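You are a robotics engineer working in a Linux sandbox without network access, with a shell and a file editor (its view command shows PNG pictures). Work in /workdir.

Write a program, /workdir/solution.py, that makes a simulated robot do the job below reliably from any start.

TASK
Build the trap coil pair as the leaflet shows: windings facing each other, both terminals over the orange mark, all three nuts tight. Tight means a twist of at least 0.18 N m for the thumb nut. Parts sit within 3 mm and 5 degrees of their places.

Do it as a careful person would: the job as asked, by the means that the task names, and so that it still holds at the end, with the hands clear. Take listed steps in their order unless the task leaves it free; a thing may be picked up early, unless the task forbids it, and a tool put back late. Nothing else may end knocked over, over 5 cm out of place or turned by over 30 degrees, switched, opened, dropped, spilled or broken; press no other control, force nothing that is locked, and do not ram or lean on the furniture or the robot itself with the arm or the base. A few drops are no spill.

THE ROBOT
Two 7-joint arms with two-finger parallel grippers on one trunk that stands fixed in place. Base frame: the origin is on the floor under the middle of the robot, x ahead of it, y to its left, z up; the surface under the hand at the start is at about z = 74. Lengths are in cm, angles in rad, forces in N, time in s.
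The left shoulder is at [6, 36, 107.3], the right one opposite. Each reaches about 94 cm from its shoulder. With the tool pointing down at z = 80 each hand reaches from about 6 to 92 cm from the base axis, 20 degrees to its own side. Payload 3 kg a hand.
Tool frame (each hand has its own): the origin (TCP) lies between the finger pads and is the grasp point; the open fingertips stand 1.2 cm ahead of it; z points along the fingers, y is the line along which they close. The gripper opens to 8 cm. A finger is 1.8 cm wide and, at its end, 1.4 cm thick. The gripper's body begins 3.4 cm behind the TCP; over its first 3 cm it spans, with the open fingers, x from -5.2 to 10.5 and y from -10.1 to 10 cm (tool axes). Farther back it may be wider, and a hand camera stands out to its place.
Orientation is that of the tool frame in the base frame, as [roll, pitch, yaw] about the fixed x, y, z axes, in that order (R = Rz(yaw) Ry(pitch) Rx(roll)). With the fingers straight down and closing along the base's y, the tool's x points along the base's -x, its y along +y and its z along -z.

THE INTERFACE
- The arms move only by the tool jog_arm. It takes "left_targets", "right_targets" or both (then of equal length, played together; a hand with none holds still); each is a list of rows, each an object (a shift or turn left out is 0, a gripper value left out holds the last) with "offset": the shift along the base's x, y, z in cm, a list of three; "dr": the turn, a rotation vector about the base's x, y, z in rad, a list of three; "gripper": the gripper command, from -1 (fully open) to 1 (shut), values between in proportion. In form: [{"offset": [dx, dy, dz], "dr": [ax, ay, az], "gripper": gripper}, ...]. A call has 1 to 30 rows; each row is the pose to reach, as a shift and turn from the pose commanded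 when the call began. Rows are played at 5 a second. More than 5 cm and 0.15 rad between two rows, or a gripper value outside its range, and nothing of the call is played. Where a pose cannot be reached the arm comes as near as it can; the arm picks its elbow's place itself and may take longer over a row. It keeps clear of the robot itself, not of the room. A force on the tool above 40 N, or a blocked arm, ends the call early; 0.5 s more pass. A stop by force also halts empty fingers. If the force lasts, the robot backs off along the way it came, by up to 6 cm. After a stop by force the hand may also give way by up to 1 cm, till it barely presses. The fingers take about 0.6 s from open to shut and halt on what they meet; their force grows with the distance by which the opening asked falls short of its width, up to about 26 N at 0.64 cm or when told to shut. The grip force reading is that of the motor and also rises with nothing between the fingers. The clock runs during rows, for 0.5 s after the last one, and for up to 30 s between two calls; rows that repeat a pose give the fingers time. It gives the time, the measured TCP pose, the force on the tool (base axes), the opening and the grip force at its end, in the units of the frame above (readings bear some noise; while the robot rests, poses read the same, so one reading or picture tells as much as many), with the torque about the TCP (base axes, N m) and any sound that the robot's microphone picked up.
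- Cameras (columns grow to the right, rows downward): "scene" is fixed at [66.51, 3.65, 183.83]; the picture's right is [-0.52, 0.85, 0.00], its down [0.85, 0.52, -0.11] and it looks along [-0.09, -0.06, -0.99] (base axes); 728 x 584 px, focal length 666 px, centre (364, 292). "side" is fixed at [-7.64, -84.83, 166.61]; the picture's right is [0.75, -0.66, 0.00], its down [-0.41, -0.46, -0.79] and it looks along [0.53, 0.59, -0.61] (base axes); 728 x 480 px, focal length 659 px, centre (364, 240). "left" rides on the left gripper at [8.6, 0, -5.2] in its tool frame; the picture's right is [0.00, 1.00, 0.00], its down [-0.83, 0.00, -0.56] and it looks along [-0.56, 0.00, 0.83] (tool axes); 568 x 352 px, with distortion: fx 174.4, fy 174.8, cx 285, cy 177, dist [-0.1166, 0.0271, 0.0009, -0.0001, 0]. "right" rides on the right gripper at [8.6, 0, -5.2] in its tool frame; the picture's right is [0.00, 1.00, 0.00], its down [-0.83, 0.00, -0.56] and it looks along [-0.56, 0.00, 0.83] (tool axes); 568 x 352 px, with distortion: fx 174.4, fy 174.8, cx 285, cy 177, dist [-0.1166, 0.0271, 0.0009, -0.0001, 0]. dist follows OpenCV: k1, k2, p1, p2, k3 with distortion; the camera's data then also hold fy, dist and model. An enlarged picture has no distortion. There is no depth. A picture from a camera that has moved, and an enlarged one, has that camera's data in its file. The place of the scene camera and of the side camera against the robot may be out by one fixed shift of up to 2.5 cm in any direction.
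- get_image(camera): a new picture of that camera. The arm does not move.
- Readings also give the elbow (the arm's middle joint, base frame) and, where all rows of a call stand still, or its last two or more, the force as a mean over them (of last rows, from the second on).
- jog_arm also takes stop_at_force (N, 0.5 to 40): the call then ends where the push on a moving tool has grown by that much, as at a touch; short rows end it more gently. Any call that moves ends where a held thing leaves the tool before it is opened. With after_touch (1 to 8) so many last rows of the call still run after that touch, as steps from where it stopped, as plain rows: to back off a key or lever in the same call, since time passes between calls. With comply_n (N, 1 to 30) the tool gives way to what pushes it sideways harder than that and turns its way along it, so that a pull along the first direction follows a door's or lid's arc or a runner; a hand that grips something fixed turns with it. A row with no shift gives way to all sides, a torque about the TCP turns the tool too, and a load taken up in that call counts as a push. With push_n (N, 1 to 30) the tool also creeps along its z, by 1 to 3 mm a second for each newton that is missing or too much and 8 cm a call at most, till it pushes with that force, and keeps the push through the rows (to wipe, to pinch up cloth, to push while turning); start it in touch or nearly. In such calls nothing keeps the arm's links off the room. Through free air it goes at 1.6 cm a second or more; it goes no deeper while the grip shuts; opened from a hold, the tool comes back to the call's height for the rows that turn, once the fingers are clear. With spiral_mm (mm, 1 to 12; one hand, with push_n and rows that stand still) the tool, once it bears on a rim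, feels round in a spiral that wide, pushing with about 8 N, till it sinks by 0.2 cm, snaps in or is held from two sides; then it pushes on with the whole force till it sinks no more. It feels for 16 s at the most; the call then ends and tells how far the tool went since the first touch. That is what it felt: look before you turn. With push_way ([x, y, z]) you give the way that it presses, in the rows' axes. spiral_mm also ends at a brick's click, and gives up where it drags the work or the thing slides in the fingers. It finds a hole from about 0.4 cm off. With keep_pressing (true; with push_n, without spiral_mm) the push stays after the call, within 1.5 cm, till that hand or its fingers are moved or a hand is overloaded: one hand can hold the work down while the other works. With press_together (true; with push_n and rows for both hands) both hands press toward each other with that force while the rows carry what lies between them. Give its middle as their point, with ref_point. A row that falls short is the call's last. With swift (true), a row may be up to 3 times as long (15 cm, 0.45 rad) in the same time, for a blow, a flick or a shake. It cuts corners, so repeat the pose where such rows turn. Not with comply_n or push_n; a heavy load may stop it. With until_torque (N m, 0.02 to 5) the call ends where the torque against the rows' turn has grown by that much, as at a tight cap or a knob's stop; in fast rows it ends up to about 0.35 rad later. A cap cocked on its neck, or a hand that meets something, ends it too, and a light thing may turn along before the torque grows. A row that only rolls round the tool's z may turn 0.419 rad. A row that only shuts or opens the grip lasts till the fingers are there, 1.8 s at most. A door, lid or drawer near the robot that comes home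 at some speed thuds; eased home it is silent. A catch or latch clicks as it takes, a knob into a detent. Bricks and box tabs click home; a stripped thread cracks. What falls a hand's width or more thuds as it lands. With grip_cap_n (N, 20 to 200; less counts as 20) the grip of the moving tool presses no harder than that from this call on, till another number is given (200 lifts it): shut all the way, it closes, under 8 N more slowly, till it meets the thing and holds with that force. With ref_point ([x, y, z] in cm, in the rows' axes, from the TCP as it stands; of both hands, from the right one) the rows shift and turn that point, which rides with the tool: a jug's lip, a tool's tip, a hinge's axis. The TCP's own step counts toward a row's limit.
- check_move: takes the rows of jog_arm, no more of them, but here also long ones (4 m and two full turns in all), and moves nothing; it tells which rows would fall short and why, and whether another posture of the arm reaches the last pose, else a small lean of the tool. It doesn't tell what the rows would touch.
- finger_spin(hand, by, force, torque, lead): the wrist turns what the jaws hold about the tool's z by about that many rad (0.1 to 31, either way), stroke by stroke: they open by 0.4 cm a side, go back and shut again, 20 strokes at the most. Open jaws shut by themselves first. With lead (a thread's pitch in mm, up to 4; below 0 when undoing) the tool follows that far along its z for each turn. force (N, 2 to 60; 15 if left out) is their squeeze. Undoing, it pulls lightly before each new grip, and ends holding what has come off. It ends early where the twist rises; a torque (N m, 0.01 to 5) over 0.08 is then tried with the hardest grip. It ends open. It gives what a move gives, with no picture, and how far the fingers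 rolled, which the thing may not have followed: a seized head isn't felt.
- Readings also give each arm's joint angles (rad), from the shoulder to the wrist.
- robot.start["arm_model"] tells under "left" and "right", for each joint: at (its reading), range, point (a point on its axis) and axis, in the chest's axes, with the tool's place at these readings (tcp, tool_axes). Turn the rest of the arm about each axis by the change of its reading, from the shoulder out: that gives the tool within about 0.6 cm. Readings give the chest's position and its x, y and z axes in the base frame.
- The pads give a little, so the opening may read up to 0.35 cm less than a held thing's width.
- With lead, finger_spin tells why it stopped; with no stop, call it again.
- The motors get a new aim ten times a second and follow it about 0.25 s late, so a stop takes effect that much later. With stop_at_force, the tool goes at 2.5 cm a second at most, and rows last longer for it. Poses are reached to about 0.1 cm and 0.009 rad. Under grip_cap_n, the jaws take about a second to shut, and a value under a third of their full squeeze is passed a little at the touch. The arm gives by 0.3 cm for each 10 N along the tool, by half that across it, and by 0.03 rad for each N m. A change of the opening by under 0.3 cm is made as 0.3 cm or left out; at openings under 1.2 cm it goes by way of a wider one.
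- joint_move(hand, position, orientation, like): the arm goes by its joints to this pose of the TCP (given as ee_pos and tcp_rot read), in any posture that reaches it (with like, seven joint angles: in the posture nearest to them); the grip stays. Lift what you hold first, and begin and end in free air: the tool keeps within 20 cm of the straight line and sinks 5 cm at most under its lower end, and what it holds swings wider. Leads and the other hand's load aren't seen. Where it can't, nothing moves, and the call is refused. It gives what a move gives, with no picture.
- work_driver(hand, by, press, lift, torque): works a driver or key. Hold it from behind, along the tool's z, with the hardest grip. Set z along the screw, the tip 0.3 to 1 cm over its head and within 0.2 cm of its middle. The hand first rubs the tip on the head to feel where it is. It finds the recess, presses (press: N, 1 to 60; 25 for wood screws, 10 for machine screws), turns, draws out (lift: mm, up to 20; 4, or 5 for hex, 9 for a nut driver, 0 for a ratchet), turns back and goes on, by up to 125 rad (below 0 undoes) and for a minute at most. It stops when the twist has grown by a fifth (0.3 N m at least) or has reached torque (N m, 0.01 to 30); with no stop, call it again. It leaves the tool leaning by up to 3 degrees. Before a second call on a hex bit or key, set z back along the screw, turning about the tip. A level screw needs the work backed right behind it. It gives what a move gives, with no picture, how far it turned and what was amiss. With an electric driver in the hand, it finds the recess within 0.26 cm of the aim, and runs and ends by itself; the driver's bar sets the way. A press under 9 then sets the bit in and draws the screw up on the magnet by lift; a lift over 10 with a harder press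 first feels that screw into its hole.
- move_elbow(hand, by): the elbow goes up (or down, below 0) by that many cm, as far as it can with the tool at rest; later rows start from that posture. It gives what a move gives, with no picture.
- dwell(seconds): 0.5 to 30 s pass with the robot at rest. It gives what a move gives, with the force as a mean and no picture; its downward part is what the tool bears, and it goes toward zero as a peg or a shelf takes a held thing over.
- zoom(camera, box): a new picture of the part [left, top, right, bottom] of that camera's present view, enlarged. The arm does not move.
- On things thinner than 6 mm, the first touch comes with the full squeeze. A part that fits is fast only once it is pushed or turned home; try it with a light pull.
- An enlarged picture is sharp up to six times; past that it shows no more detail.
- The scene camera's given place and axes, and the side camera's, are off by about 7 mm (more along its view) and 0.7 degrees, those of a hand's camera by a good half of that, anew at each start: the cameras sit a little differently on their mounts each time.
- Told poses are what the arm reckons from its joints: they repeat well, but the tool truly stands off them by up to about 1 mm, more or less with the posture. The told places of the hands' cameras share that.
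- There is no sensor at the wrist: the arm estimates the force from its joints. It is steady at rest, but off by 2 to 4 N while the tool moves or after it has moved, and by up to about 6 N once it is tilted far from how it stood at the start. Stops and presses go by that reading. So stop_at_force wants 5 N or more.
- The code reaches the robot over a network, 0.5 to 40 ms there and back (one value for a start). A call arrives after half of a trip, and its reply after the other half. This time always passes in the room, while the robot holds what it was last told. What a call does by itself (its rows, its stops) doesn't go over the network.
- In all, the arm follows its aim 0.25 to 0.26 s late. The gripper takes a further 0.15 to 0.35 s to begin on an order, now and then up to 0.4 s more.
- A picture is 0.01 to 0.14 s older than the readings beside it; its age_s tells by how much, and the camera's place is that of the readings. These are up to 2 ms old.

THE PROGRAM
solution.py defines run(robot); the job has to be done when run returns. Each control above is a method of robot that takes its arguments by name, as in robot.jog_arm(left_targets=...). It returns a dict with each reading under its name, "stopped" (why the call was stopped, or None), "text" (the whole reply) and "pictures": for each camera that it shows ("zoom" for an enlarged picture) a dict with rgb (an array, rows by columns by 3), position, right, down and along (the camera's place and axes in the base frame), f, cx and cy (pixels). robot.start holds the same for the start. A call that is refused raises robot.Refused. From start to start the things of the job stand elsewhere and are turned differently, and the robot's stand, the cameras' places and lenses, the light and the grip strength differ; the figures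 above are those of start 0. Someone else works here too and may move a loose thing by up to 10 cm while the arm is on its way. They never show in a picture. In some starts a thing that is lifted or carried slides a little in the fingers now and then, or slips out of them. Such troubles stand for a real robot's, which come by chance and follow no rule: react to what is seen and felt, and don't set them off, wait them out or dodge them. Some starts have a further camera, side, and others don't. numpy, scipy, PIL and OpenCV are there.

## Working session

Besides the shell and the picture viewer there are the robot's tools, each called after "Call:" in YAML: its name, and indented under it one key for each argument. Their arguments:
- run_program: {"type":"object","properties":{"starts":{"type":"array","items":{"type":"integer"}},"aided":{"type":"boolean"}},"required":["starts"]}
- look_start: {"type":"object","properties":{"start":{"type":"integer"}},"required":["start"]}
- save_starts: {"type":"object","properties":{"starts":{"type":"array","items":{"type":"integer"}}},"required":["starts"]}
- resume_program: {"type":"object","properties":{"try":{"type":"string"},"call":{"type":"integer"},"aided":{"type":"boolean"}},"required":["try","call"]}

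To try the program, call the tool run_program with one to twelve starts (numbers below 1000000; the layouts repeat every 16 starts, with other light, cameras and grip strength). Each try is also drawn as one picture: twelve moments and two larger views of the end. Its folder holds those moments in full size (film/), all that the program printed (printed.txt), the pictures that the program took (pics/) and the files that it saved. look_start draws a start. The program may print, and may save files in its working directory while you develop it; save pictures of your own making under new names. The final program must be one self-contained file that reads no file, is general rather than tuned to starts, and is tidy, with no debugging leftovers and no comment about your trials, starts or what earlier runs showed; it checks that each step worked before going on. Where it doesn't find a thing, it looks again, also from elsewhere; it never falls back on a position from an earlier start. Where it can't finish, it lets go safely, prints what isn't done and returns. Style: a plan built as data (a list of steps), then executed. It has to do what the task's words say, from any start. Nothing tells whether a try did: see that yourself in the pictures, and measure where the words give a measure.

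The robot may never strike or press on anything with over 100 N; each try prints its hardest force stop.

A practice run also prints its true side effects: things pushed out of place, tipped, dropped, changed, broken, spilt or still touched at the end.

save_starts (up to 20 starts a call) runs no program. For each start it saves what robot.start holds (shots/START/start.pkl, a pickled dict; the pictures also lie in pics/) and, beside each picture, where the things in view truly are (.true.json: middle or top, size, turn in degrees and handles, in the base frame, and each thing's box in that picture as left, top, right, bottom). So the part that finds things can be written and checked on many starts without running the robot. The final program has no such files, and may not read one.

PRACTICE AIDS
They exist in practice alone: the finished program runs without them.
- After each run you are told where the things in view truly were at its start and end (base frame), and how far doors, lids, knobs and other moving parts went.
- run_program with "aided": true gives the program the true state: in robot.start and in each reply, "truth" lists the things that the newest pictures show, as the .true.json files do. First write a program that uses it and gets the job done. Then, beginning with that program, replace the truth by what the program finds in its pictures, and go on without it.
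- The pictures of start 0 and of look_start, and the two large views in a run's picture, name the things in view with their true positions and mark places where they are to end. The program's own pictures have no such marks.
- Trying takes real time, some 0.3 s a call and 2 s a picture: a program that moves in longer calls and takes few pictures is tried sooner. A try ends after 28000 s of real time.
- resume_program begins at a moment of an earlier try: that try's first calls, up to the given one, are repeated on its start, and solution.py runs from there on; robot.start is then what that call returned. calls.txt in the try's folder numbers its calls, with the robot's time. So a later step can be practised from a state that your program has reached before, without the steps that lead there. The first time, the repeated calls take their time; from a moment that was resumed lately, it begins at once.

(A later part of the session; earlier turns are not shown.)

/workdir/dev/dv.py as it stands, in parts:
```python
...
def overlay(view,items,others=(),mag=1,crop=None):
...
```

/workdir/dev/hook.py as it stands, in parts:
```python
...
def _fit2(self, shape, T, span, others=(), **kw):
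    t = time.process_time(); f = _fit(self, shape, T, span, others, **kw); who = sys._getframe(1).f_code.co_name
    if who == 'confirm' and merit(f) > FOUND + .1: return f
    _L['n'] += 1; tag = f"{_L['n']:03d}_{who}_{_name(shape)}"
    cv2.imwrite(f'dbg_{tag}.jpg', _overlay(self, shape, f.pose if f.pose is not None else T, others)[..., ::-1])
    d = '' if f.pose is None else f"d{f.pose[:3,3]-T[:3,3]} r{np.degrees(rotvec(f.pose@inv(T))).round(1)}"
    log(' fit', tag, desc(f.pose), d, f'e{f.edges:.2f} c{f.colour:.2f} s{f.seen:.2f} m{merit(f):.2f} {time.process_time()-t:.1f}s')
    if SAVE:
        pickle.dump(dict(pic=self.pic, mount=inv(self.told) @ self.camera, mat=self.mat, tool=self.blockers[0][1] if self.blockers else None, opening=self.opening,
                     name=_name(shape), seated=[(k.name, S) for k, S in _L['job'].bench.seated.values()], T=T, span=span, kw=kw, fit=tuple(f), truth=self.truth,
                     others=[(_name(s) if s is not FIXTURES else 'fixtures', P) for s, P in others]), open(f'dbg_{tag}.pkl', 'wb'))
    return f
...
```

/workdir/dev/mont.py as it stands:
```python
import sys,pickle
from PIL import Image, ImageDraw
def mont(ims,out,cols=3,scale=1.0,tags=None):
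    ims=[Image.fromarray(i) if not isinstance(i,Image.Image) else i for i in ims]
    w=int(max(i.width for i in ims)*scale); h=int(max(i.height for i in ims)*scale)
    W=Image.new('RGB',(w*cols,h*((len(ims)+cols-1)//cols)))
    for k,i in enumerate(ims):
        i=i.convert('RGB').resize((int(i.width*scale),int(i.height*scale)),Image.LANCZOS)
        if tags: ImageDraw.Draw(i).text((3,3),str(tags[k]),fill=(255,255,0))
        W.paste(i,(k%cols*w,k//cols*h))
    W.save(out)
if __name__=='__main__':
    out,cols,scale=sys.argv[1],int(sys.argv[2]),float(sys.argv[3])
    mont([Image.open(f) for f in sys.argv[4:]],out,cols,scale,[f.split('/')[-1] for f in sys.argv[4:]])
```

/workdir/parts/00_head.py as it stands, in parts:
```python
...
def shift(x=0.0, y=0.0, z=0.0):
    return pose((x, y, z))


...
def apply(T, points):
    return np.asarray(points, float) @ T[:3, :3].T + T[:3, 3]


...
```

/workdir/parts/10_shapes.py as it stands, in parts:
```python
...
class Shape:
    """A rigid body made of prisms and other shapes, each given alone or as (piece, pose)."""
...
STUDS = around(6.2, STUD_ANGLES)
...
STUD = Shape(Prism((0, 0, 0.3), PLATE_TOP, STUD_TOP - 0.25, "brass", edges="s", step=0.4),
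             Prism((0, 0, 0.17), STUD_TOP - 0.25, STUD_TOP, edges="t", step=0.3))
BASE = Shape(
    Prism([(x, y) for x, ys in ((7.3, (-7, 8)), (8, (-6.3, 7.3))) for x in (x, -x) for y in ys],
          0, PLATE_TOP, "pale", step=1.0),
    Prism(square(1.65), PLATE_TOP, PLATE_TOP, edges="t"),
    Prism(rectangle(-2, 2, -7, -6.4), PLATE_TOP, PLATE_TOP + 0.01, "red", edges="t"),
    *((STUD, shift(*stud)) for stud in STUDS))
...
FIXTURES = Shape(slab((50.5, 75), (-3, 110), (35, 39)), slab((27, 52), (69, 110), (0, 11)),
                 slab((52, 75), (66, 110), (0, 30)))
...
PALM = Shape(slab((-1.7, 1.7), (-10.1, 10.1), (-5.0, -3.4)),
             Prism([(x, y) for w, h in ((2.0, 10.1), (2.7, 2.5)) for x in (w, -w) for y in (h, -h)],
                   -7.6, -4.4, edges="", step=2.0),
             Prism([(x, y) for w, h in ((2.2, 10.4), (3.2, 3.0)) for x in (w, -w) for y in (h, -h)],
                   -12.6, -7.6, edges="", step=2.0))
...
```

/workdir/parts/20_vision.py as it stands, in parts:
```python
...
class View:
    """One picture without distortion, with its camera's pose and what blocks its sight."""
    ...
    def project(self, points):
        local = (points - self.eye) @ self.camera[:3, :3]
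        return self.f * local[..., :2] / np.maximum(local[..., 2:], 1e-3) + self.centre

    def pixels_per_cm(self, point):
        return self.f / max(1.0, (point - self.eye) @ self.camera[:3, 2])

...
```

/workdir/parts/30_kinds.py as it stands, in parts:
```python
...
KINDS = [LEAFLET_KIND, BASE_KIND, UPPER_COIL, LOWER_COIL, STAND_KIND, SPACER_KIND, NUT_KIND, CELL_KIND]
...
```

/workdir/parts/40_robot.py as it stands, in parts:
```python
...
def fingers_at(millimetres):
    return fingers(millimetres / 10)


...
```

```bash
cd /workdir && awk '/== put on the upper coil/{f=1} f' runs/012_start12/log.txt | grep -v "search_\|confirm_\|'gripper\|best_move\|make_safe\|making safe" | cut -c1-235 | sed -n '6,135p'
```

```text
[487]    r 2 {'grip_cap_n': 200.0} [60.6, -17.26, 75.59] [3.137, -0.007, -2.641] F [-1.4, 0.0, 1.2] op 2.82  
[487]  fit 086_measure_upper_coil [ 58.89 -13.83  74.  ] [  0.    0.  -92.1] d[0.11 0.13 0.  ] r[ 0.   0.  -0.5] e0.66 c0.89 s0.85 m0.61 0.2s
[487]  fit 087_fit_in_hand_upper_coil [ 58.88 -13.86  74.03] [ -0.2   0.  -92.4] d[-0.   -0.04  0.03] r[ 0.   0.2 -0.3] e0.75 c0.88 s0.85 m0.70 0.2s
[490] insert 
[495]  fit 088_fit_in_hand_upper_coil [62.11  7.09 86.03] [  0.1   0.1 -86.4] d[-0.01 -0.03 -0.  ] r[-0.1  0.1 -0.3] e0.74 c0.86 s0.85 m0.68 0.3s
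[495]   grip change [0.01 0.01 0.03] [0.1 0.  0. ]
[497]  fit 089_measure_assembly [62.19  7.14 74.  ] [  0.    0.  -85.7] d[0.09 0.01 0.  ] r[ 0.  0. -0.] e0.77 c0.77 s0.93 m0.67 0.7s
[501]    r 6 {'stop_at_force': 10} [64.31, 3.95, 85.18] [3.138, -0.009, -2.527] F [-2.5, 0.6, -2.8] op 2.82  
[504]    r 11 {'stop_at_force': 7} [64.27, 3.94, 82.5] [3.133, -0.009, -2.527] F [-1.1, 1.8, 0.2] op 2.82 stopped in row 11 (right hand): the force on the tool changed by as much as was asked; the commanded pose now  
[504] release 
[506]    r 2  [64.27, 3.94, 82.51] [3.133, -0.009, -2.527] F [-0.8, 1.7, 2.4] op 3.92  
[509]  fit 090_offset_from_seat_assembly [62.16  7.11 74.  ] [  0.    0.  -85.7] d[-0.03 -0.03  0.  ] r[0. 0. 0.] e0.82 c0.79 s0.26 m0.71 0.6s
[509]  fit 091_offset_from_seat_upper_coil [62.19  7.1  80.91] [ -0.2  -0.  -85.6] d[ 0.03 -0.   -0.29] r[-0.   0.2 -0. ] e0.80 c0.93 s0.90 m0.76 0.1s
[509]   offset [0.   0.03 0.01] [-0.2 -0.   0.1]
[509] == put on nut 1
[514] pick left nut [40.88 -7.83 74.  ] [0. 0. 0.] tool [40.88 -7.83 75.5  -0.   -0.    1.31]
[521]    l 2  [40.01, 52.0, 104.03] [-3.138, 0.004, 3.142] F [-0.1, 0.0, 1.3] op 3.98  
[526]  fit 092_measure_nut [40.79 -7.9  74.  ] [0. 0. 0.] d[-0.1  -0.07  0.  ] r[0. 0. 0.] e0.87 c1.00 s1.00 m0.87 0.1s
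[533]    l 15 {'stop_at_force': 12} [40.8, -7.89, 75.58] [3.142, -0.002, 1.31] F [0.5, -0.9, 1.7] op 3.98  
[534]    l 2 {'grip_cap_n': 200.0} [40.8, -7.89, 75.58] [-3.138, 0.002, 1.31] F [2.3, -0.9, 1.1] op 2.46  
[534]  fit 093_measure_nut [40.79 -7.98 74.  ] [0. 0. 0.] d[-0.   -0.08  0.  ] r[0. 0. 0.] e0.80 c1.00 s0.95 m0.80 0.0s
[534]  fit 094_fit_in_hand_nut [40.73 -8.17 73.88] [   0.    -1.8 -105. ] d[-0.06 -0.19 -0.12] r[-1.8  0.4 -0. ] e0.82 c1.00 s0.95 m0.82 0.1s
[536] insert 
[542]  fit 095_fit_in_hand_nut [68.38  7.52 85.89] [  0.6  -0.1 -56.2] d[ 0.09 -0.06 -0.06] r[ 0.2 -0.1  0.1] e0.77 c1.00 s0.95 m0.77 0.1s
[542]   grip change [ 0.09  0.05 -0.06] [-0.2  1.9 -0.1]
[542]  fit 096_measure_assembly [62.07  7.11 74.  ] [  0.    0.  -85.8] d[ 0.02 -0.03  0.  ] r[0.  0.  0.1] e0.78 c0.81 s1.00 m0.69 1.0s
[547]    l 5 {'stop_at_force': 10} [68.13, 7.62, 86.39] [-3.136, 0.035, 1.642] F [0.9, -1.0, 1.7] op 2.46  
[552]    l 8 {'stop_at_force': 7} [68.29, 7.64, 84.84] [-3.136, 0.035, 1.642] F [2.0, -1.0, 3.2] op 2.46 stopped in row 7 (left hand): the force on the tool changed by as much as was asked; the commanded pose now li 
[552] release 
[553]    l 2  [68.2, 7.58, 84.88] [-3.135, 0.028, 1.642] F [1.6, -0.5, 2.7] op 3.55  
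[556]  fit 097_offset_from_seat_assembly [62.12  7.08 74.  ] [  0.    0.  -85.8] d[ 0.05 -0.03  0.  ] r[ 0.  0. -0.] e0.74 c0.83 s0.96 m0.66 0.9s
[556]  fit 098_offset_from_seat_nut [68.33  7.54 83.28] [ -0.    0.  -85.9] d[ 0.03  0.   -0.32] r[ 0.  0. -0.] e0.86 c1.00 s0.78 m0.86 0.0s
[556]   offset [ 0.    0.03 -0.02] [-0.   0.  -0.1]
[556] == put on nut 2
[561] pick left nut [44.12  1.3  74.  ] [0. 0. 0.] tool [44.12  1.3  75.5   0.   -0.    1.83]
[567]    l 2  [39.97, 52.03, 103.97] [3.14, 0.003, -3.14] F [1.0, -1.8, 0.8] op 3.97  
[571]  fit 099_measure_nut [44.06  1.29 74.  ] [0. 0. 0.] d[-0.06 -0.01  0.  ] r[0. 0. 0.] e0.87 c1.00 s1.00 m0.87 0.1s
[578]    l 15 {'stop_at_force': 12} [44.01, 1.32, 75.51] [3.136, -0.002, 1.829] F [0.8, -1.7, 2.0] op 3.97  
[580]    l 2 {'grip_cap_n': 200.0} [44.01, 1.32, 75.51] [3.136, -0.002, 1.838] F [0.8, -1.5, 2.3] op 0.0  
[580] TROUBLE Trouble('the left hand did not get hold of the nut') pick < g < mount < act
[581]    l 2  [44.01, 1.32, 75.51] [3.136, -0.002, 1.838] F [0.9, -1.5, 2.4] op 3.6  
[585] == put on nut 2
[600] pick left nut [41.54 10.84 74.  ] [0. 0. 0.] tool [41.54 10.84 75.5   0.   -0.    1.83]
[605]    l 2  [40.04, 52.09, 103.99] [-3.141, -0.002, -3.141] F [-0.8, -1.6, 1.5] op 4.0  
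[608]  fit 109_measure_nut [41.52 10.85 74.  ] [0. 0. 0.] d[-0.02  0.02  0.  ] r[0. 0. 0.] e0.90 c1.00 s1.00 m0.90 0.1s
[616]    l 15 {'stop_at_force': 12} [41.47, 10.84, 75.55] [-3.14, -0.003, 1.828] F [0.2, -1.6, 2.5] op 4.0  
[617]    l 2 {'grip_cap_n': 200.0} [41.47, 10.86, 75.56] [3.141, 0.005, 1.828] F [-0.4, -2.0, 2.2] op 2.5  
[617]  fit 110_measure_nut [41.51 10.8  74.  ] [0. 0. 0.] d[-0.01 -0.05  0.  ] r[0. 0. 0.] e0.78 c1.00 s0.94 m0.78 0.0s
[617]  fit 111_fit_in_hand_nut [41.58 10.58 73.87] [  0.1  -1.8 -75. ] d[ 0.06 -0.22 -0.13] r[-1.7 -0.6  0. ] e0.85 c1.00 s0.94 m0.85 0.1s
[619] insert 
[624]  fit 112_fit_in_hand_nut [58.6  12.12 85.85] [  0.   -1.5 -85.8] d[ 0.03 -0.23 -0.14] r[-1.5 -0.3  0. ] e0.88 c1.00 s0.94 m0.88 0.0s
[624]   grip change [-0.01  0.    0.  ] [-0.1  0.3 -0. ]
[624]  fit 113_measure_assembly [62.13  7.09 74.  ] [  0.    0.  -85.8] d[ 0.08 -0.07  0.  ] r[ 0.  0. -0.] e0.67 c0.88 s0.79 m0.62 0.9s
[628]    l 5 {'stop_at_force': 10} [58.64, 12.23, 86.44] [-3.138, 0.007, 2.162] F [0.3, -1.0, 2.8] op 2.5  
[633]    l 8 {'stop_at_force': 7} [58.52, 12.27, 84.87] [-3.14, 0.014, 2.162] F [1.3, 0.5, 2.8] op 2.48 stopped in row 7 (left hand): the force on the tool changed by as much as was asked; the commanded pose now li 
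[633] release 
[634]    l 2  [58.51, 12.27, 84.87] [-3.14, 0.014, 2.162] F [1.1, 0.7, 3.3] op 3.58  
[637]  fit 114_offset_from_seat_assembly [62.07  7.09 74.  ] [  0.    0.  -85.8] d[-0.06  0.    0.  ] r[0. 0. 0.] e0.76 c0.91 s0.71 m0.72 0.7s
[637]  fit 115_offset_from_seat_nut [58.59 12.23 83.27] [  0.    0.1 -55.9] d[ 0.01  0.01 -0.33] r[ 0.1  0.  -0. ] e0.90 c1.00 s0.78 m0.90 0.0s
[637]   offset [-0.01  0.01 -0.03] [ 0.   0.1 29.9]
[637] == put on nut 3
[642] pick right nut [ 79.06 -16.44  74.  ] [0. 0. 0.] tool [ 78.96 -16.5   75.64   0.09  -0.15   3.67]
[644]    r 2  [40.0, -52.02, 104.03] [-3.138, 0.0, -3.14] F [1.3, 0.9, 1.4] op 3.92  
[648]  fit 116_measure_nut [ 78.99 -16.35  74.  ] [0. 0. 0.] d[-0.07  0.08  0.  ] r[0. 0. 0.] e0.85 c1.00 s1.00 m0.85 0.0s
[655]    r 15 {'stop_at_force': 12} [78.87, -16.36, 75.75] [3.14, 0.178, -2.613] F [-0.1, -0.9, 0.7] op 3.92  
[657]    r 2 {'grip_cap_n': 200.0} [78.89, -16.38, 75.63] [-3.135, 0.178, -2.611] F [-0.5, -1.0, -0.1] op 2.48  
[657]  fit 117_measure_nut [ 79.03 -16.27  74.  ] [0. 0. 0.] d[0.04 0.09 0.  ] r[0. 0. 0.] e0.89 c1.00 s0.96 m0.89 0.1s
[657]  fit 118_fit_in_hand_nut [ 79.3  -16.11  73.86] [ 0.1 -1.3 30. ] d[ 0.26  0.16 -0.14] r[ 0.7 -1.1  0. ] e0.90 c1.00 s0.94 m0.90 0.1s
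[659] insert 
[664]  fit 119_fit_in_hand_nut [59.5   1.65 85.88] [ 0.6 -0.  64.3] d[ 0.1   0.11 -0.07] r[ 0.2  0.3 -0.1] e0.88 c0.53 s0.95 m0.63 0.1s
[664]   grip change [ 0.14 -0.04 -0.11] [-0.2  1.3  0.2]
[664]  fit 120_measure_assembly [62.19  7.17 74.  ] [  0.    0.  -85.8] d[0.15 0.03 0.  ] r[ 0.   0.  -0.1] e0.72 c0.75 s0.73 m0.62 1.3s
[669]    r 5 {'stop_at_force': 10} [59.51, 1.57, 86.44] [-3.127, 0.199, -1.747] F [-0.4, -0.1, -1.3] op 2.48  
[673]    r 8 {'stop_at_force': 7} [59.42, 1.49, 85.78] [-3.127, 0.199, -1.747] F [0.9, 0.1, 0.0] op 2.46 stopped in row 5 (right hand): the force on the tool changed by as much as was asked; the commanded pose now l 
[691]    r 3 {'push_n': 7, 'spiral_mm': 4, 'push_way': [0, 0, -1]} [59.26, 1.38, 84.87] [-3.139, 0.199, -1.784] F [-2.7, -1.0, 5.8] op 2.46  ['the right tool went since the first touch: [-0.14, -0.1, -0.05]']
[691] release 
[693]    r 2  [59.26, 1.38, 84.87] [-3.139, 0.197, -1.784] F [-0.3, 0.5, -0.5] op 3.55  
[696]  fit 121_offset_from_seat_assembly [62.17  6.94 74.  ] [  0.    0.  -87.4] d[-0.02 -0.23  0.  ] r[ 0.   0.  -1.6] e0.73 c0.87 s0.87 m0.68 1.0s
[696]  fit 122_offset_from_seat_nut [59.33  1.44 83.33] [ 0.   0.2 77.3] d[ 0.    0.   -0.27] r[-0.2  0.1  0. ] e0.85 c0.99 s0.76 m0.85 0.0s
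[696]   offset [-0.    0.    0.03] [  0.    0.2 164.7]
[696] == tighten nut 1
[704]    l 2  [39.99, 51.98, 104.02] [-3.14, -0.002, -3.138] F [-0.7, -1.4, 1.1] op 3.98  
[708]  fit 123_measure_assembly [62.1   6.91 74.  ] [  0.    0.  -87.5] d[ 0.04 -0.06  0.  ] r[ 0.   0.  -0.2] e0.74 c0.86 s1.00 m0.68 1.3s
[713]    l 8 {'stop_at_force': 12} [68.25, 7.2, 84.75] [3.142, 0.007, 1.877] F [1.6, -0.5, 2.7] op 3.98  
[780]    l 0 {'hand': 'left', 'by': 25, 'force': 15, 'torque': 0.3, 'lead': 1.0} [68.32, 7.1, 84.62] [3.14, -0.009, -1.098] F [1.6, -1.6, 1.1] op 3.94  ['fingers rolled: 18.675', 'strokes: 7']
[842]    l 0 {'hand': 'left', 'by': 25, 'force': 15, 'torque': 0.3, 'lead': 1.0} [68.34, 7.1, 84.45] [-3.14, 0.0, -1.115] F [1.2, -0.7, 0.9] op 4.03  ['fingers rolled: 15.708', 'strokes: 6']
[890]    l 0 {'hand': 'left', 'by': 25, 'force': 15, 'torque': 0.3, 'lead': 1.0} [68.33, 7.11, 84.46] [-3.142, 0.004, 1.265] F [-0.7, -1.6, 0.7] op 3.97 the twist at the wrist rose to the torque asked for ['fingers rolled: 6.929', 'str
[892] TROUBLE Trouble('nut 1 did not come tight on the coil: the twist at the wrist rose to the torque asked for') tighten < act
[892] == tighten nut 1
[898]    l 2  [39.98, 51.94, 103.99] [-3.138, 0.003, -3.136] F [1.0, -1.5, 1.1] op 3.97  
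[902]  fit 124_measure_assembly [62.1   6.94 74.  ] [  0.    0.  -87.3] d[ 0.04 -0.04  0.  ] r[ 0.   0.  -0.1] e0.68 c0.85 s1.00 m0.61 1.2s
[907]    l 8 {'stop_at_force': 12} [68.25, 7.23, 84.78] [3.14, 0.005, 1.879] F [1.2, -0.4, 2.8] op 3.97  
[981]    l 0 {'hand': 'left', 'by': 25, 'force': 15, 'torque': 0.3, 'lead': 1.0} [68.3, 7.22, 85.04] [-3.133, -0.009, -1.072] F [1.2, 0.0, 2.0] op 3.89  ['fingers rolled: 15.551', 'strokes: 7']
[1045]    l 0 {'hand': 'left', 'by': 25, 'force': 15, 'torque': 0.3, 'lead': 1.0} [68.35, 7.19, 85.09] [3.141, -0.007, 2.726] F [0.8, -0.7, 0.9] op 3.94 the twist at the wrist rose to the torque asked for ['fingers rolled: 8.727', 'str
[1047] TROUBLE Trouble('nut 1 did not come tight on the coil: the twist at the wrist rose to the torque asked for') tighten < act
[1047] == tighten nut 1
[1053]    l 2  [40.0, 51.98, 104.05] [3.14, 0.0, 3.142] F [0.5, -0.5, 0.5] op 3.94  
[1057]  fit 125_measure_assembly [62.13  6.96 74.  ] [  0.    0.  -87.1] d[ 0.03 -0.06  0.  ] r[ 0.   0.  -0.1] e0.69 c0.84 s1.00 m0.62 1.1s
[1062]    l 8 {'stop_at_force': 12} [68.38, 7.27, 84.82] [-3.138, 0.0, 1.878] F [0.2, -1.3, 3.0] op 3.94  
[1127]    l 0 {'hand': 'left', 'by': 25, 'force': 15, 'torque': 0.3, 'lead': 1.0} [68.25, 7.18, 84.82] [-3.135, -0.007, -1.066] F [0.5, 0.1, 1.1] op 3.9  ['fingers rolled: 15.533', 'strokes: 7']
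[1196]    l 0 {'hand': 'left', 'by': 25, 'force': 15, 'torque': 0.3, 'lead': 1.0} [68.21, 7.29, 84.77] [3.141, 0.002, -1.051] F [1.1, -0.5, 1.8] op 3.9  ['fingers rolled: 15.708', 'strokes: 7']
[1271]    l 0 {'hand': 'left', 'by': 25, 'force': 15, 'torque': 0.3, 'lead': 1.0} [68.4, 7.2, 84.9] [3.141, 0.007, 1.717] F [1.2, -1.3, 1.8] op 3.94 the twist at the wrist rose to the torque asked for ['fingers rolled: 12.95', 'strokes
[1273] TROUBLE Trouble('nut 1 did not come tight on the coil: the twist at the wrist rose to the torque asked for') tighten < act
[1273] == tighten nut 1
[1279]    l 2  [39.99, 52.12, 103.94] [3.14, -0.002, -3.138] F [1.2, -0.5, 0.7] op 3.94  
[1283]  fit 126_measure_assembly [62.15  6.99 74.  ] [  0.    0.  -86.9] d[ 0.03 -0.04  0.  ] r[ 0.   0.  -0.1] e0.68 c0.84 s1.00 m0.61 0.9s
[1287]    l 8 {'stop_at_force': 12} [68.32, 7.32, 84.8] [3.14, 0.003, 1.889] F [1.1, -1.4, 2.0] op 3.94  
[1353]    l 0 {'hand': 'left', 'by': 25, 'force': 15, 'torque': 0.3, 'lead': 1.0} [68.41, 7.18, 84.88] [-3.14, -0.005, 1.693] F [0.8, -1.0, 1.7] op 3.94 the twist at the wrist rose to the torque asked for ['fingers rolled: 12.776', 'st
[1355] TROUBLE Trouble('nut 1 did not come tight on the coil: the twist at the wrist rose to the torque asked for') tighten < act
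[1355] == tighten nut 1
[1361]    l 2  [40.02, 51.97, 103.96] [3.14, -0.002, -3.141] F [0.8, -1.4, 0.7] op 3.94  
[1365]  fit 127_measure_assembly [62.15  7.   74.  ] [  0.    0.  -86.8] d[ 0.02 -0.04  0.  ] r[ 0.  0. -0.] e0.66 c0.84 s1.00 m0.59 1.1s
[1369]    l 8 {'stop_at_force': 12} [68.3, 7.38, 84.83] [3.141, -0.005, 1.888] F [0.9, -0.6, 3.0] op 3.94  
[1439]    l 0 {'hand': 'left', 'by': 25, 'force': 15, 'torque': 0.3, 'lead': 1.0} [68.42, 7.25, 84.96] [-3.131, -0.007, 1.641] F [0.1, -0.2, 1.4] op 3.94 the twist at the wrist rose to the torque asked for ['fingers rolled: 12.776', 's
[1441] TROUBLE Trouble('nut 1 did not come tight on the coil: the twist at the wrist rose to the torque asked for') tighten < act
[1441] == taking the hands away
[1445] end
```

```bash
cd /workdir && awk '/== put on spacer 1/{f=1} f' runs/012_start7/log.txt | grep -v "search_\|confirm_\|best_move\|make_safe\|making safe" | cut -c1-200 | grep -B3 -A1 "TROUBLE" | head -50; head -c 1500 runs/012_start7/calls.txt
```

```text
[181]  fit 043_measure_spacer [75.62 17.94 74.8 ] [  0.    0.  108.9] d[ 0.08 -0.14  0.  ] r[0. 0. 0.] e0.76 c0.82 s0.73 m0.68 0.1s
[181]  fit 044_fit_in_hand_spacer [75.56 18.02 74.77] [ -0.    4.5 -56.1] d[-0.06  0.08 -0.03] r[3.7 2.5 0. ] e0.66 c0.89 s0.96 m0.61 0.1s
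[183] insert 
[188] TROUBLE Trouble('the left arm did not reach its pose') move < travel < insert < g < mount
[188] put_down 
--
[248]    r 15 {'stop_at_force': 7} [70.75, -5.0, 88.82] [3.136, -0.01, -1.553] F [3.2, -0.9, 1.0] op 1.49 stopped in row 8 (right hand): the force on the tool changed by as much as was asked; the comm
[249]    r 22 {'stop_at_force': 9} [70.76, -5.01, 88.78] [3.136, -0.01, -1.553] F [3.7, -0.4, 0.3] op 1.49 stopped in row 4 (right hand): the force on the tool changed by as much as was asked; the com
[251]    r 22 {'stop_at_force': 12} [70.7, -5.09, 88.51] [3.14, -0.007, -1.553] F [-0.4, -1.1, -0.1] op 1.49 stopped in row 5 (right hand): the force on the tool changed by as much as was asked; the c
[251] TROUBLE Trouble('the spacer does not go down') insert < g < mount < act
[251] put_down 
--
[394]  fit 067_measure_spacer [77.22 13.45 74.8 ] [  0.    0.  108.9] d[ 0.09 -0.08  0.  ] r[0. 0. 0.] e0.74 c0.84 s0.78 m0.67 0.1s
[394]  fit 068_fit_in_hand_spacer [77.1  13.56 74.9 ] [ -0.7  -0.7 -56.1] d[-0.12  0.11  0.1 ] r[-0.9  0.2 -0. ] e0.85 c0.84 s0.96 m0.77 0.1s
[396] insert 
[401] TROUBLE Trouble('the left arm did not reach its pose') move < travel < insert < g < mount
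[401] put_down 
--
[438]  fit 071_measure_spacer [48.95 18.14 74.06] [  0.2   0.3 -74.9] d[ 0.04 -0.01  0.  ] r[-0.  0.  0.] e0.80 c0.98 s0.94 m0.79 0.1s
[438]  fit 072_fit_in_hand_spacer [48.95 18.13 74.05] [  0.1   0.4 -89.9] d[-0.01 -0.01 -0.01] r[ 0.1  0.  -0. ] e0.86 c0.95 s0.94 m0.83 0.1s
[440] insert 
[445] TROUBLE Trouble('the left arm did not reach its pose') move < travel < insert < g < mount
[445] put_down 
--
[482]  fit 075_measure_spacer [48.98 18.04 74.12] [  0.2  -0.1 -74.9] d[0.01 0.02 0.  ] r[ 0. -0.  0.] e0.78 c0.87 s0.94 m0.72 0.1s
[482]  fit 076_fit_in_hand_spacer [49.   17.99 74.04] [ -0.4   0.5 -29.9] d[ 0.02 -0.05 -0.08] r[-0.1  0.9  0. ] e0.85 c0.90 s0.96 m0.79 0.1s
[485] insert 
[490] TROUBLE Trouble('the left arm did not reach its pose') move < travel < insert < g < mount
[490] put_down 
--
[528]  fit 079_measure_spacer [49.04 17.96 74.14] [  0.1  -0.1 -75. ] d[0.01 0.01 0.  ] r[-0.  0.  0.] e0.77 c0.89 s0.94 m0.72 0.0s
[528]  fit 080_fit_in_hand_spacer [49.04 17.94 74.15] [ -0.2  -1.2 -60. ] d[-0.   -0.01  0.01] r[-1.1 -0.3 -0. ] e0.81 c0.93 s0.96 m0.78 0.1s
[530] insert 
[535] TROUBLE Trouble('the left arm did not reach its pose') move < travel < insert < g < mount
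[535] put_down 
--
[575]  fit 083_measure_spacer [48.95 18.07 74.14] [  0.    0.3 -74.7] d[ 0.05 -0.07  0.  ] r[-0.  0. -0.] e0.76 c0.94 s0.94 m0.73 0.1s
[575]  fit 084_fit_in_hand_spacer [48.93 18.05 74.16] [ -0.6  -1.4 -89.8] d[-0.01 -0.02  0.02] r[-1.7  0.5 -0. ] e0.85 c0.94 s0.94 m0.82 0.1s
[578] insert 
[583] TROUBLE Trouble('the left arm did not reach its pose') move < travel < insert < g < mount
[583] put_down 
1 3.2 s jog_arm
2 5.9 s jog_arm
3 5.9 s zoom
4 6.1 s zoom
5 6.5 s zoom
6 10.3 s jog_arm
7 10.3 s zoom
8 14.1 s jog_arm
9 14.1 s zoom
10 15.8 s jog_arm
11 15.9 s zoom
12 19.7 s jog_arm
13 23.2 s jog_arm
14 23.3 s zoom
15 25.1 s jog_arm
16 25.1 s zoom
17 29.2 s jog_arm
18 29.2 s zoom
19 32.6 s jog_arm
20 32.7 s zoom
21 36.4 s jog_arm
22 36.4 s zoom
23 38.1 s jog_arm
24 38.1 s zoom
25 41.9 s jog_arm
26 45.4 s jog_arm
27 45.4 s zoom
28 47.2 s jog_arm
29 47.2 s zoom
30 52.9 s jog_arm
31 53.0 s zoom
32 53.1 s zoom
33 53.6 s zoom
34 54.3 s zoom
35 55.3 s zoom
36 55.6 s zoom
37 55.9 s zoom
38 56.4 s zoom
39 57.5 s zoom
40 57.9 s zoom
41 58.0 s zoom
42 58.2 s zoom
43 58.3 s zoom
44 58.5 s zoom
45 58.7 s zoom
46 58.9 s zoom
47 65.1 s jog_arm
48 70.5 s jog_arm
49 70.5 s zoom
50 72.4 s jog_arm
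51 77.9 s jog_arm
52 79.2 s jog_arm
53 79.2 s zoom
54 79.6 s zoom
55 81.7 s jog_arm
56 83.7 s jog_arm
57 88.9 s jog_arm
58 88.9 s zoom
59 89.2 s zoom
60 91.0 s jog_arm
61 91.0 s zoom
62 92.9 s jog_arm
63 94.6 s jog_arm
64 96.1 s jog_arm
65 97.1 s jog_arm
66 98.0 s jog_arm
67 98.9 s jog_arm
68 102.7 s jog_arm
69 106.4 s jog_arm
70 108.5 s jog_arm
71 110.3 s jog_arm
72 112.6 s jog_arm
73 112.6 s zoom
74 112.8 s zoom
75 114.6 s jog_arm
76 118.9 s jog_arm
77 119.0 s zoom
78 121.3 s jog_arm
79 126.1 s jog_arm
80 126.1 s zoom
81 127.8 s jog_arm
82 131.9 s jog_arm
83 133.7 s jog_arm
84 133.7 s zoom
85 133.8 s zoom
86 135.8 s jog_arm
87 137.8 s jog_arm
88 140.6 s jog_arm
89 140.6 s zoom
90 140.7 s zoom
91 
```

```bash
cd /workdir && grep "fingers rolled" runs/012_start12/log.txt | cut -c150-420; ls runs/012_start0/dbg_05[2-5]*.jpg runs/012_start12/dbg_06[01]*.jpg runs/012_start12/dbg_09[45]*.jpg runs/012_start12/dbg_120*.jpg; python dev/mont.py tmp/m.png 3 0.9 runs/012_start0/dbg_05[2-5]*.jpg runs/012_start12/dbg_06[01]*.jpg runs/012_start12/dbg_09[45]*.jpg runs/012_start12/dbg_120*.jpg
```

```text
4  ['fingers rolled: 18.675', 'strokes: 7']
 ['fingers rolled: 15.708', 'strokes: 6']
.97 the twist at the wrist rose to the torque asked for ['fingers rolled: 6.929', 'strokes: 5']
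89  ['fingers rolled: 15.551', 'strokes: 7']
.94 the twist at the wrist rose to the torque asked for ['fingers rolled: 8.727', 'strokes: 7']
3.9  ['fingers rolled: 15.533', 'strokes: 7']
.9  ['fingers rolled: 15.708', 'strokes: 7']
the twist at the wrist rose to the torque asked for ['fingers rolled: 12.95', 'strokes: 7']
.94 the twist at the wrist rose to the torque asked for ['fingers rolled: 12.776', 'strokes: 7']
3.94 the twist at the wrist rose to the torque asked for ['fingers rolled: 12.776', 'strokes: 7']
runs/012_start0/dbg_052_measure_cell.jpg
runs/012_start0/dbg_053_measure_cell.jpg
runs/012_start0/dbg_054_fit_in_hand_cell.jpg
runs/012_start0/dbg_055_fit_in_hand_cell.jpg
runs/012_start12/dbg_060_fit_in_hand_spacer.jpg
runs/012_start12/dbg_061_fit_in_hand_spacer.jpg
runs/012_start12/dbg_094_fit_in_hand_nut.jpg
runs/012_start12/dbg_095_fit_in_hand_nut.jpg
runs/012_start12/dbg_120_measure_assembly.jpg
```

View /workdir/tmp/m.png

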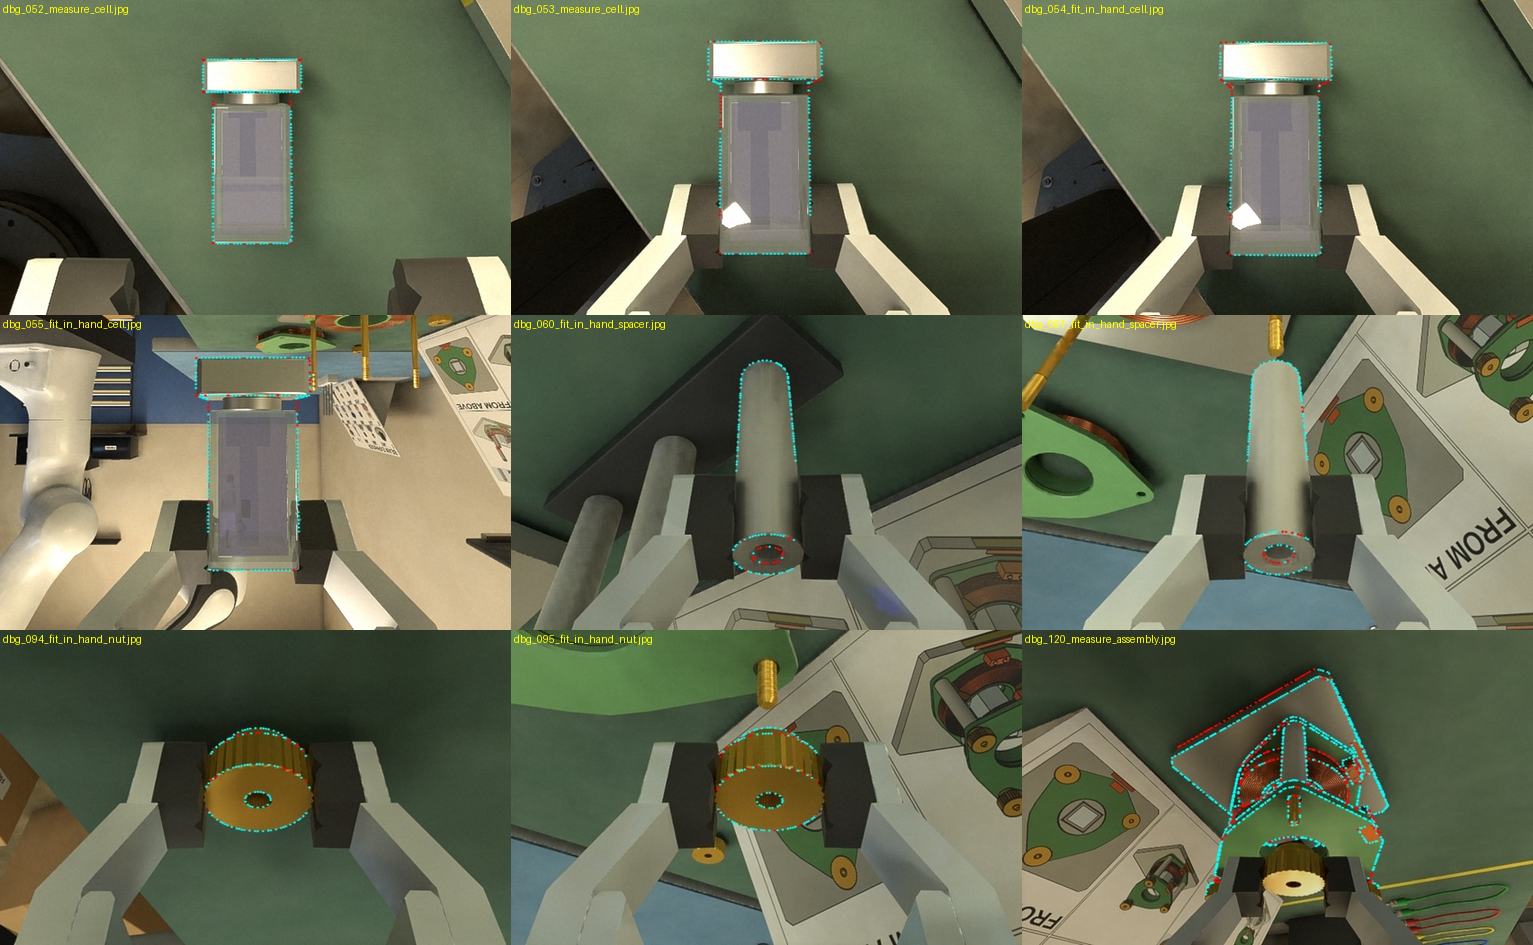

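```bash
cd /workdir && cat >> dev/dv.py <<'E'

def load(f):
    d=pickle.load(open(f,'rb')); 
    hand=[(fingers_at(round(10*d['opening'])),d['tool']),(PALM,d['tool'])] if d['tool'] is not None else []
    v=View(d['pic'],d['mount'],d['mat'],hand)
    K={k.name:k for k in KINDS}
    asm=Shape(BASE,*((K[n].shape,S) for n,S in d['seated']))
    def sh(n): return FIXTURES if n=='fixtures' else asm if n=='assembly' else K[n.replace('_',' ')].shape
    d['shape']=sh(d['name']); d['oth']=[(sh(n),P) for n,P in d['others']]
    return v,d
E
cat > dev/t8.py <<'E'
from dv import *
ims=[]
R='runs/012_start12/'
for a,b in (('061_fit_in_hand_spacer','062_measure_assembly'),('095_fit_in_hand_nut','096_measure_assembly')):
    v,d=load(R+f'dbg_{a}.pkl'); _,e=load(R+f'dbg_{b}.pkl'); B=e['fit'][0]
    S=B@shift(*STUDS[0]); print(v.f,v.pixels_per_cm(apply(S,[0,0,10])))
    c=v.project(apply(S,[0,0,9.8]))
    im=overlay(v,[(STUD,S)],mag=4); ims.append(cv2.getRectSubPix(im,(440,440),tuple((c*4).tolist())))
    im=cv2.resize(v.rgb,None,fx=4,fy=4,interpolation=cv2.INTER_CUBIC); ims.append(cv2.getRectSubPix(im,(440,440),tuple((c*4).tolist())))
    T=d['fit'][0]; c=v.project(apply(T,[0,0,6.2 if 'spacer' in a else 1]))
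    im=overlay(v,[(d['shape'],T)],mag=4); ims.append(cv2.getRectSubPix(im,(440,440),tuple((c*4).tolist())))
cv2.imwrite('tmp/m.png',np.vstack([np.hstack(ims[:3]),np.hstack(ims[3:])])[...,::-1])
E
python dev/t8.py
```

```text
483.6 29.49975705874829
487.3 37.91780246539609
```

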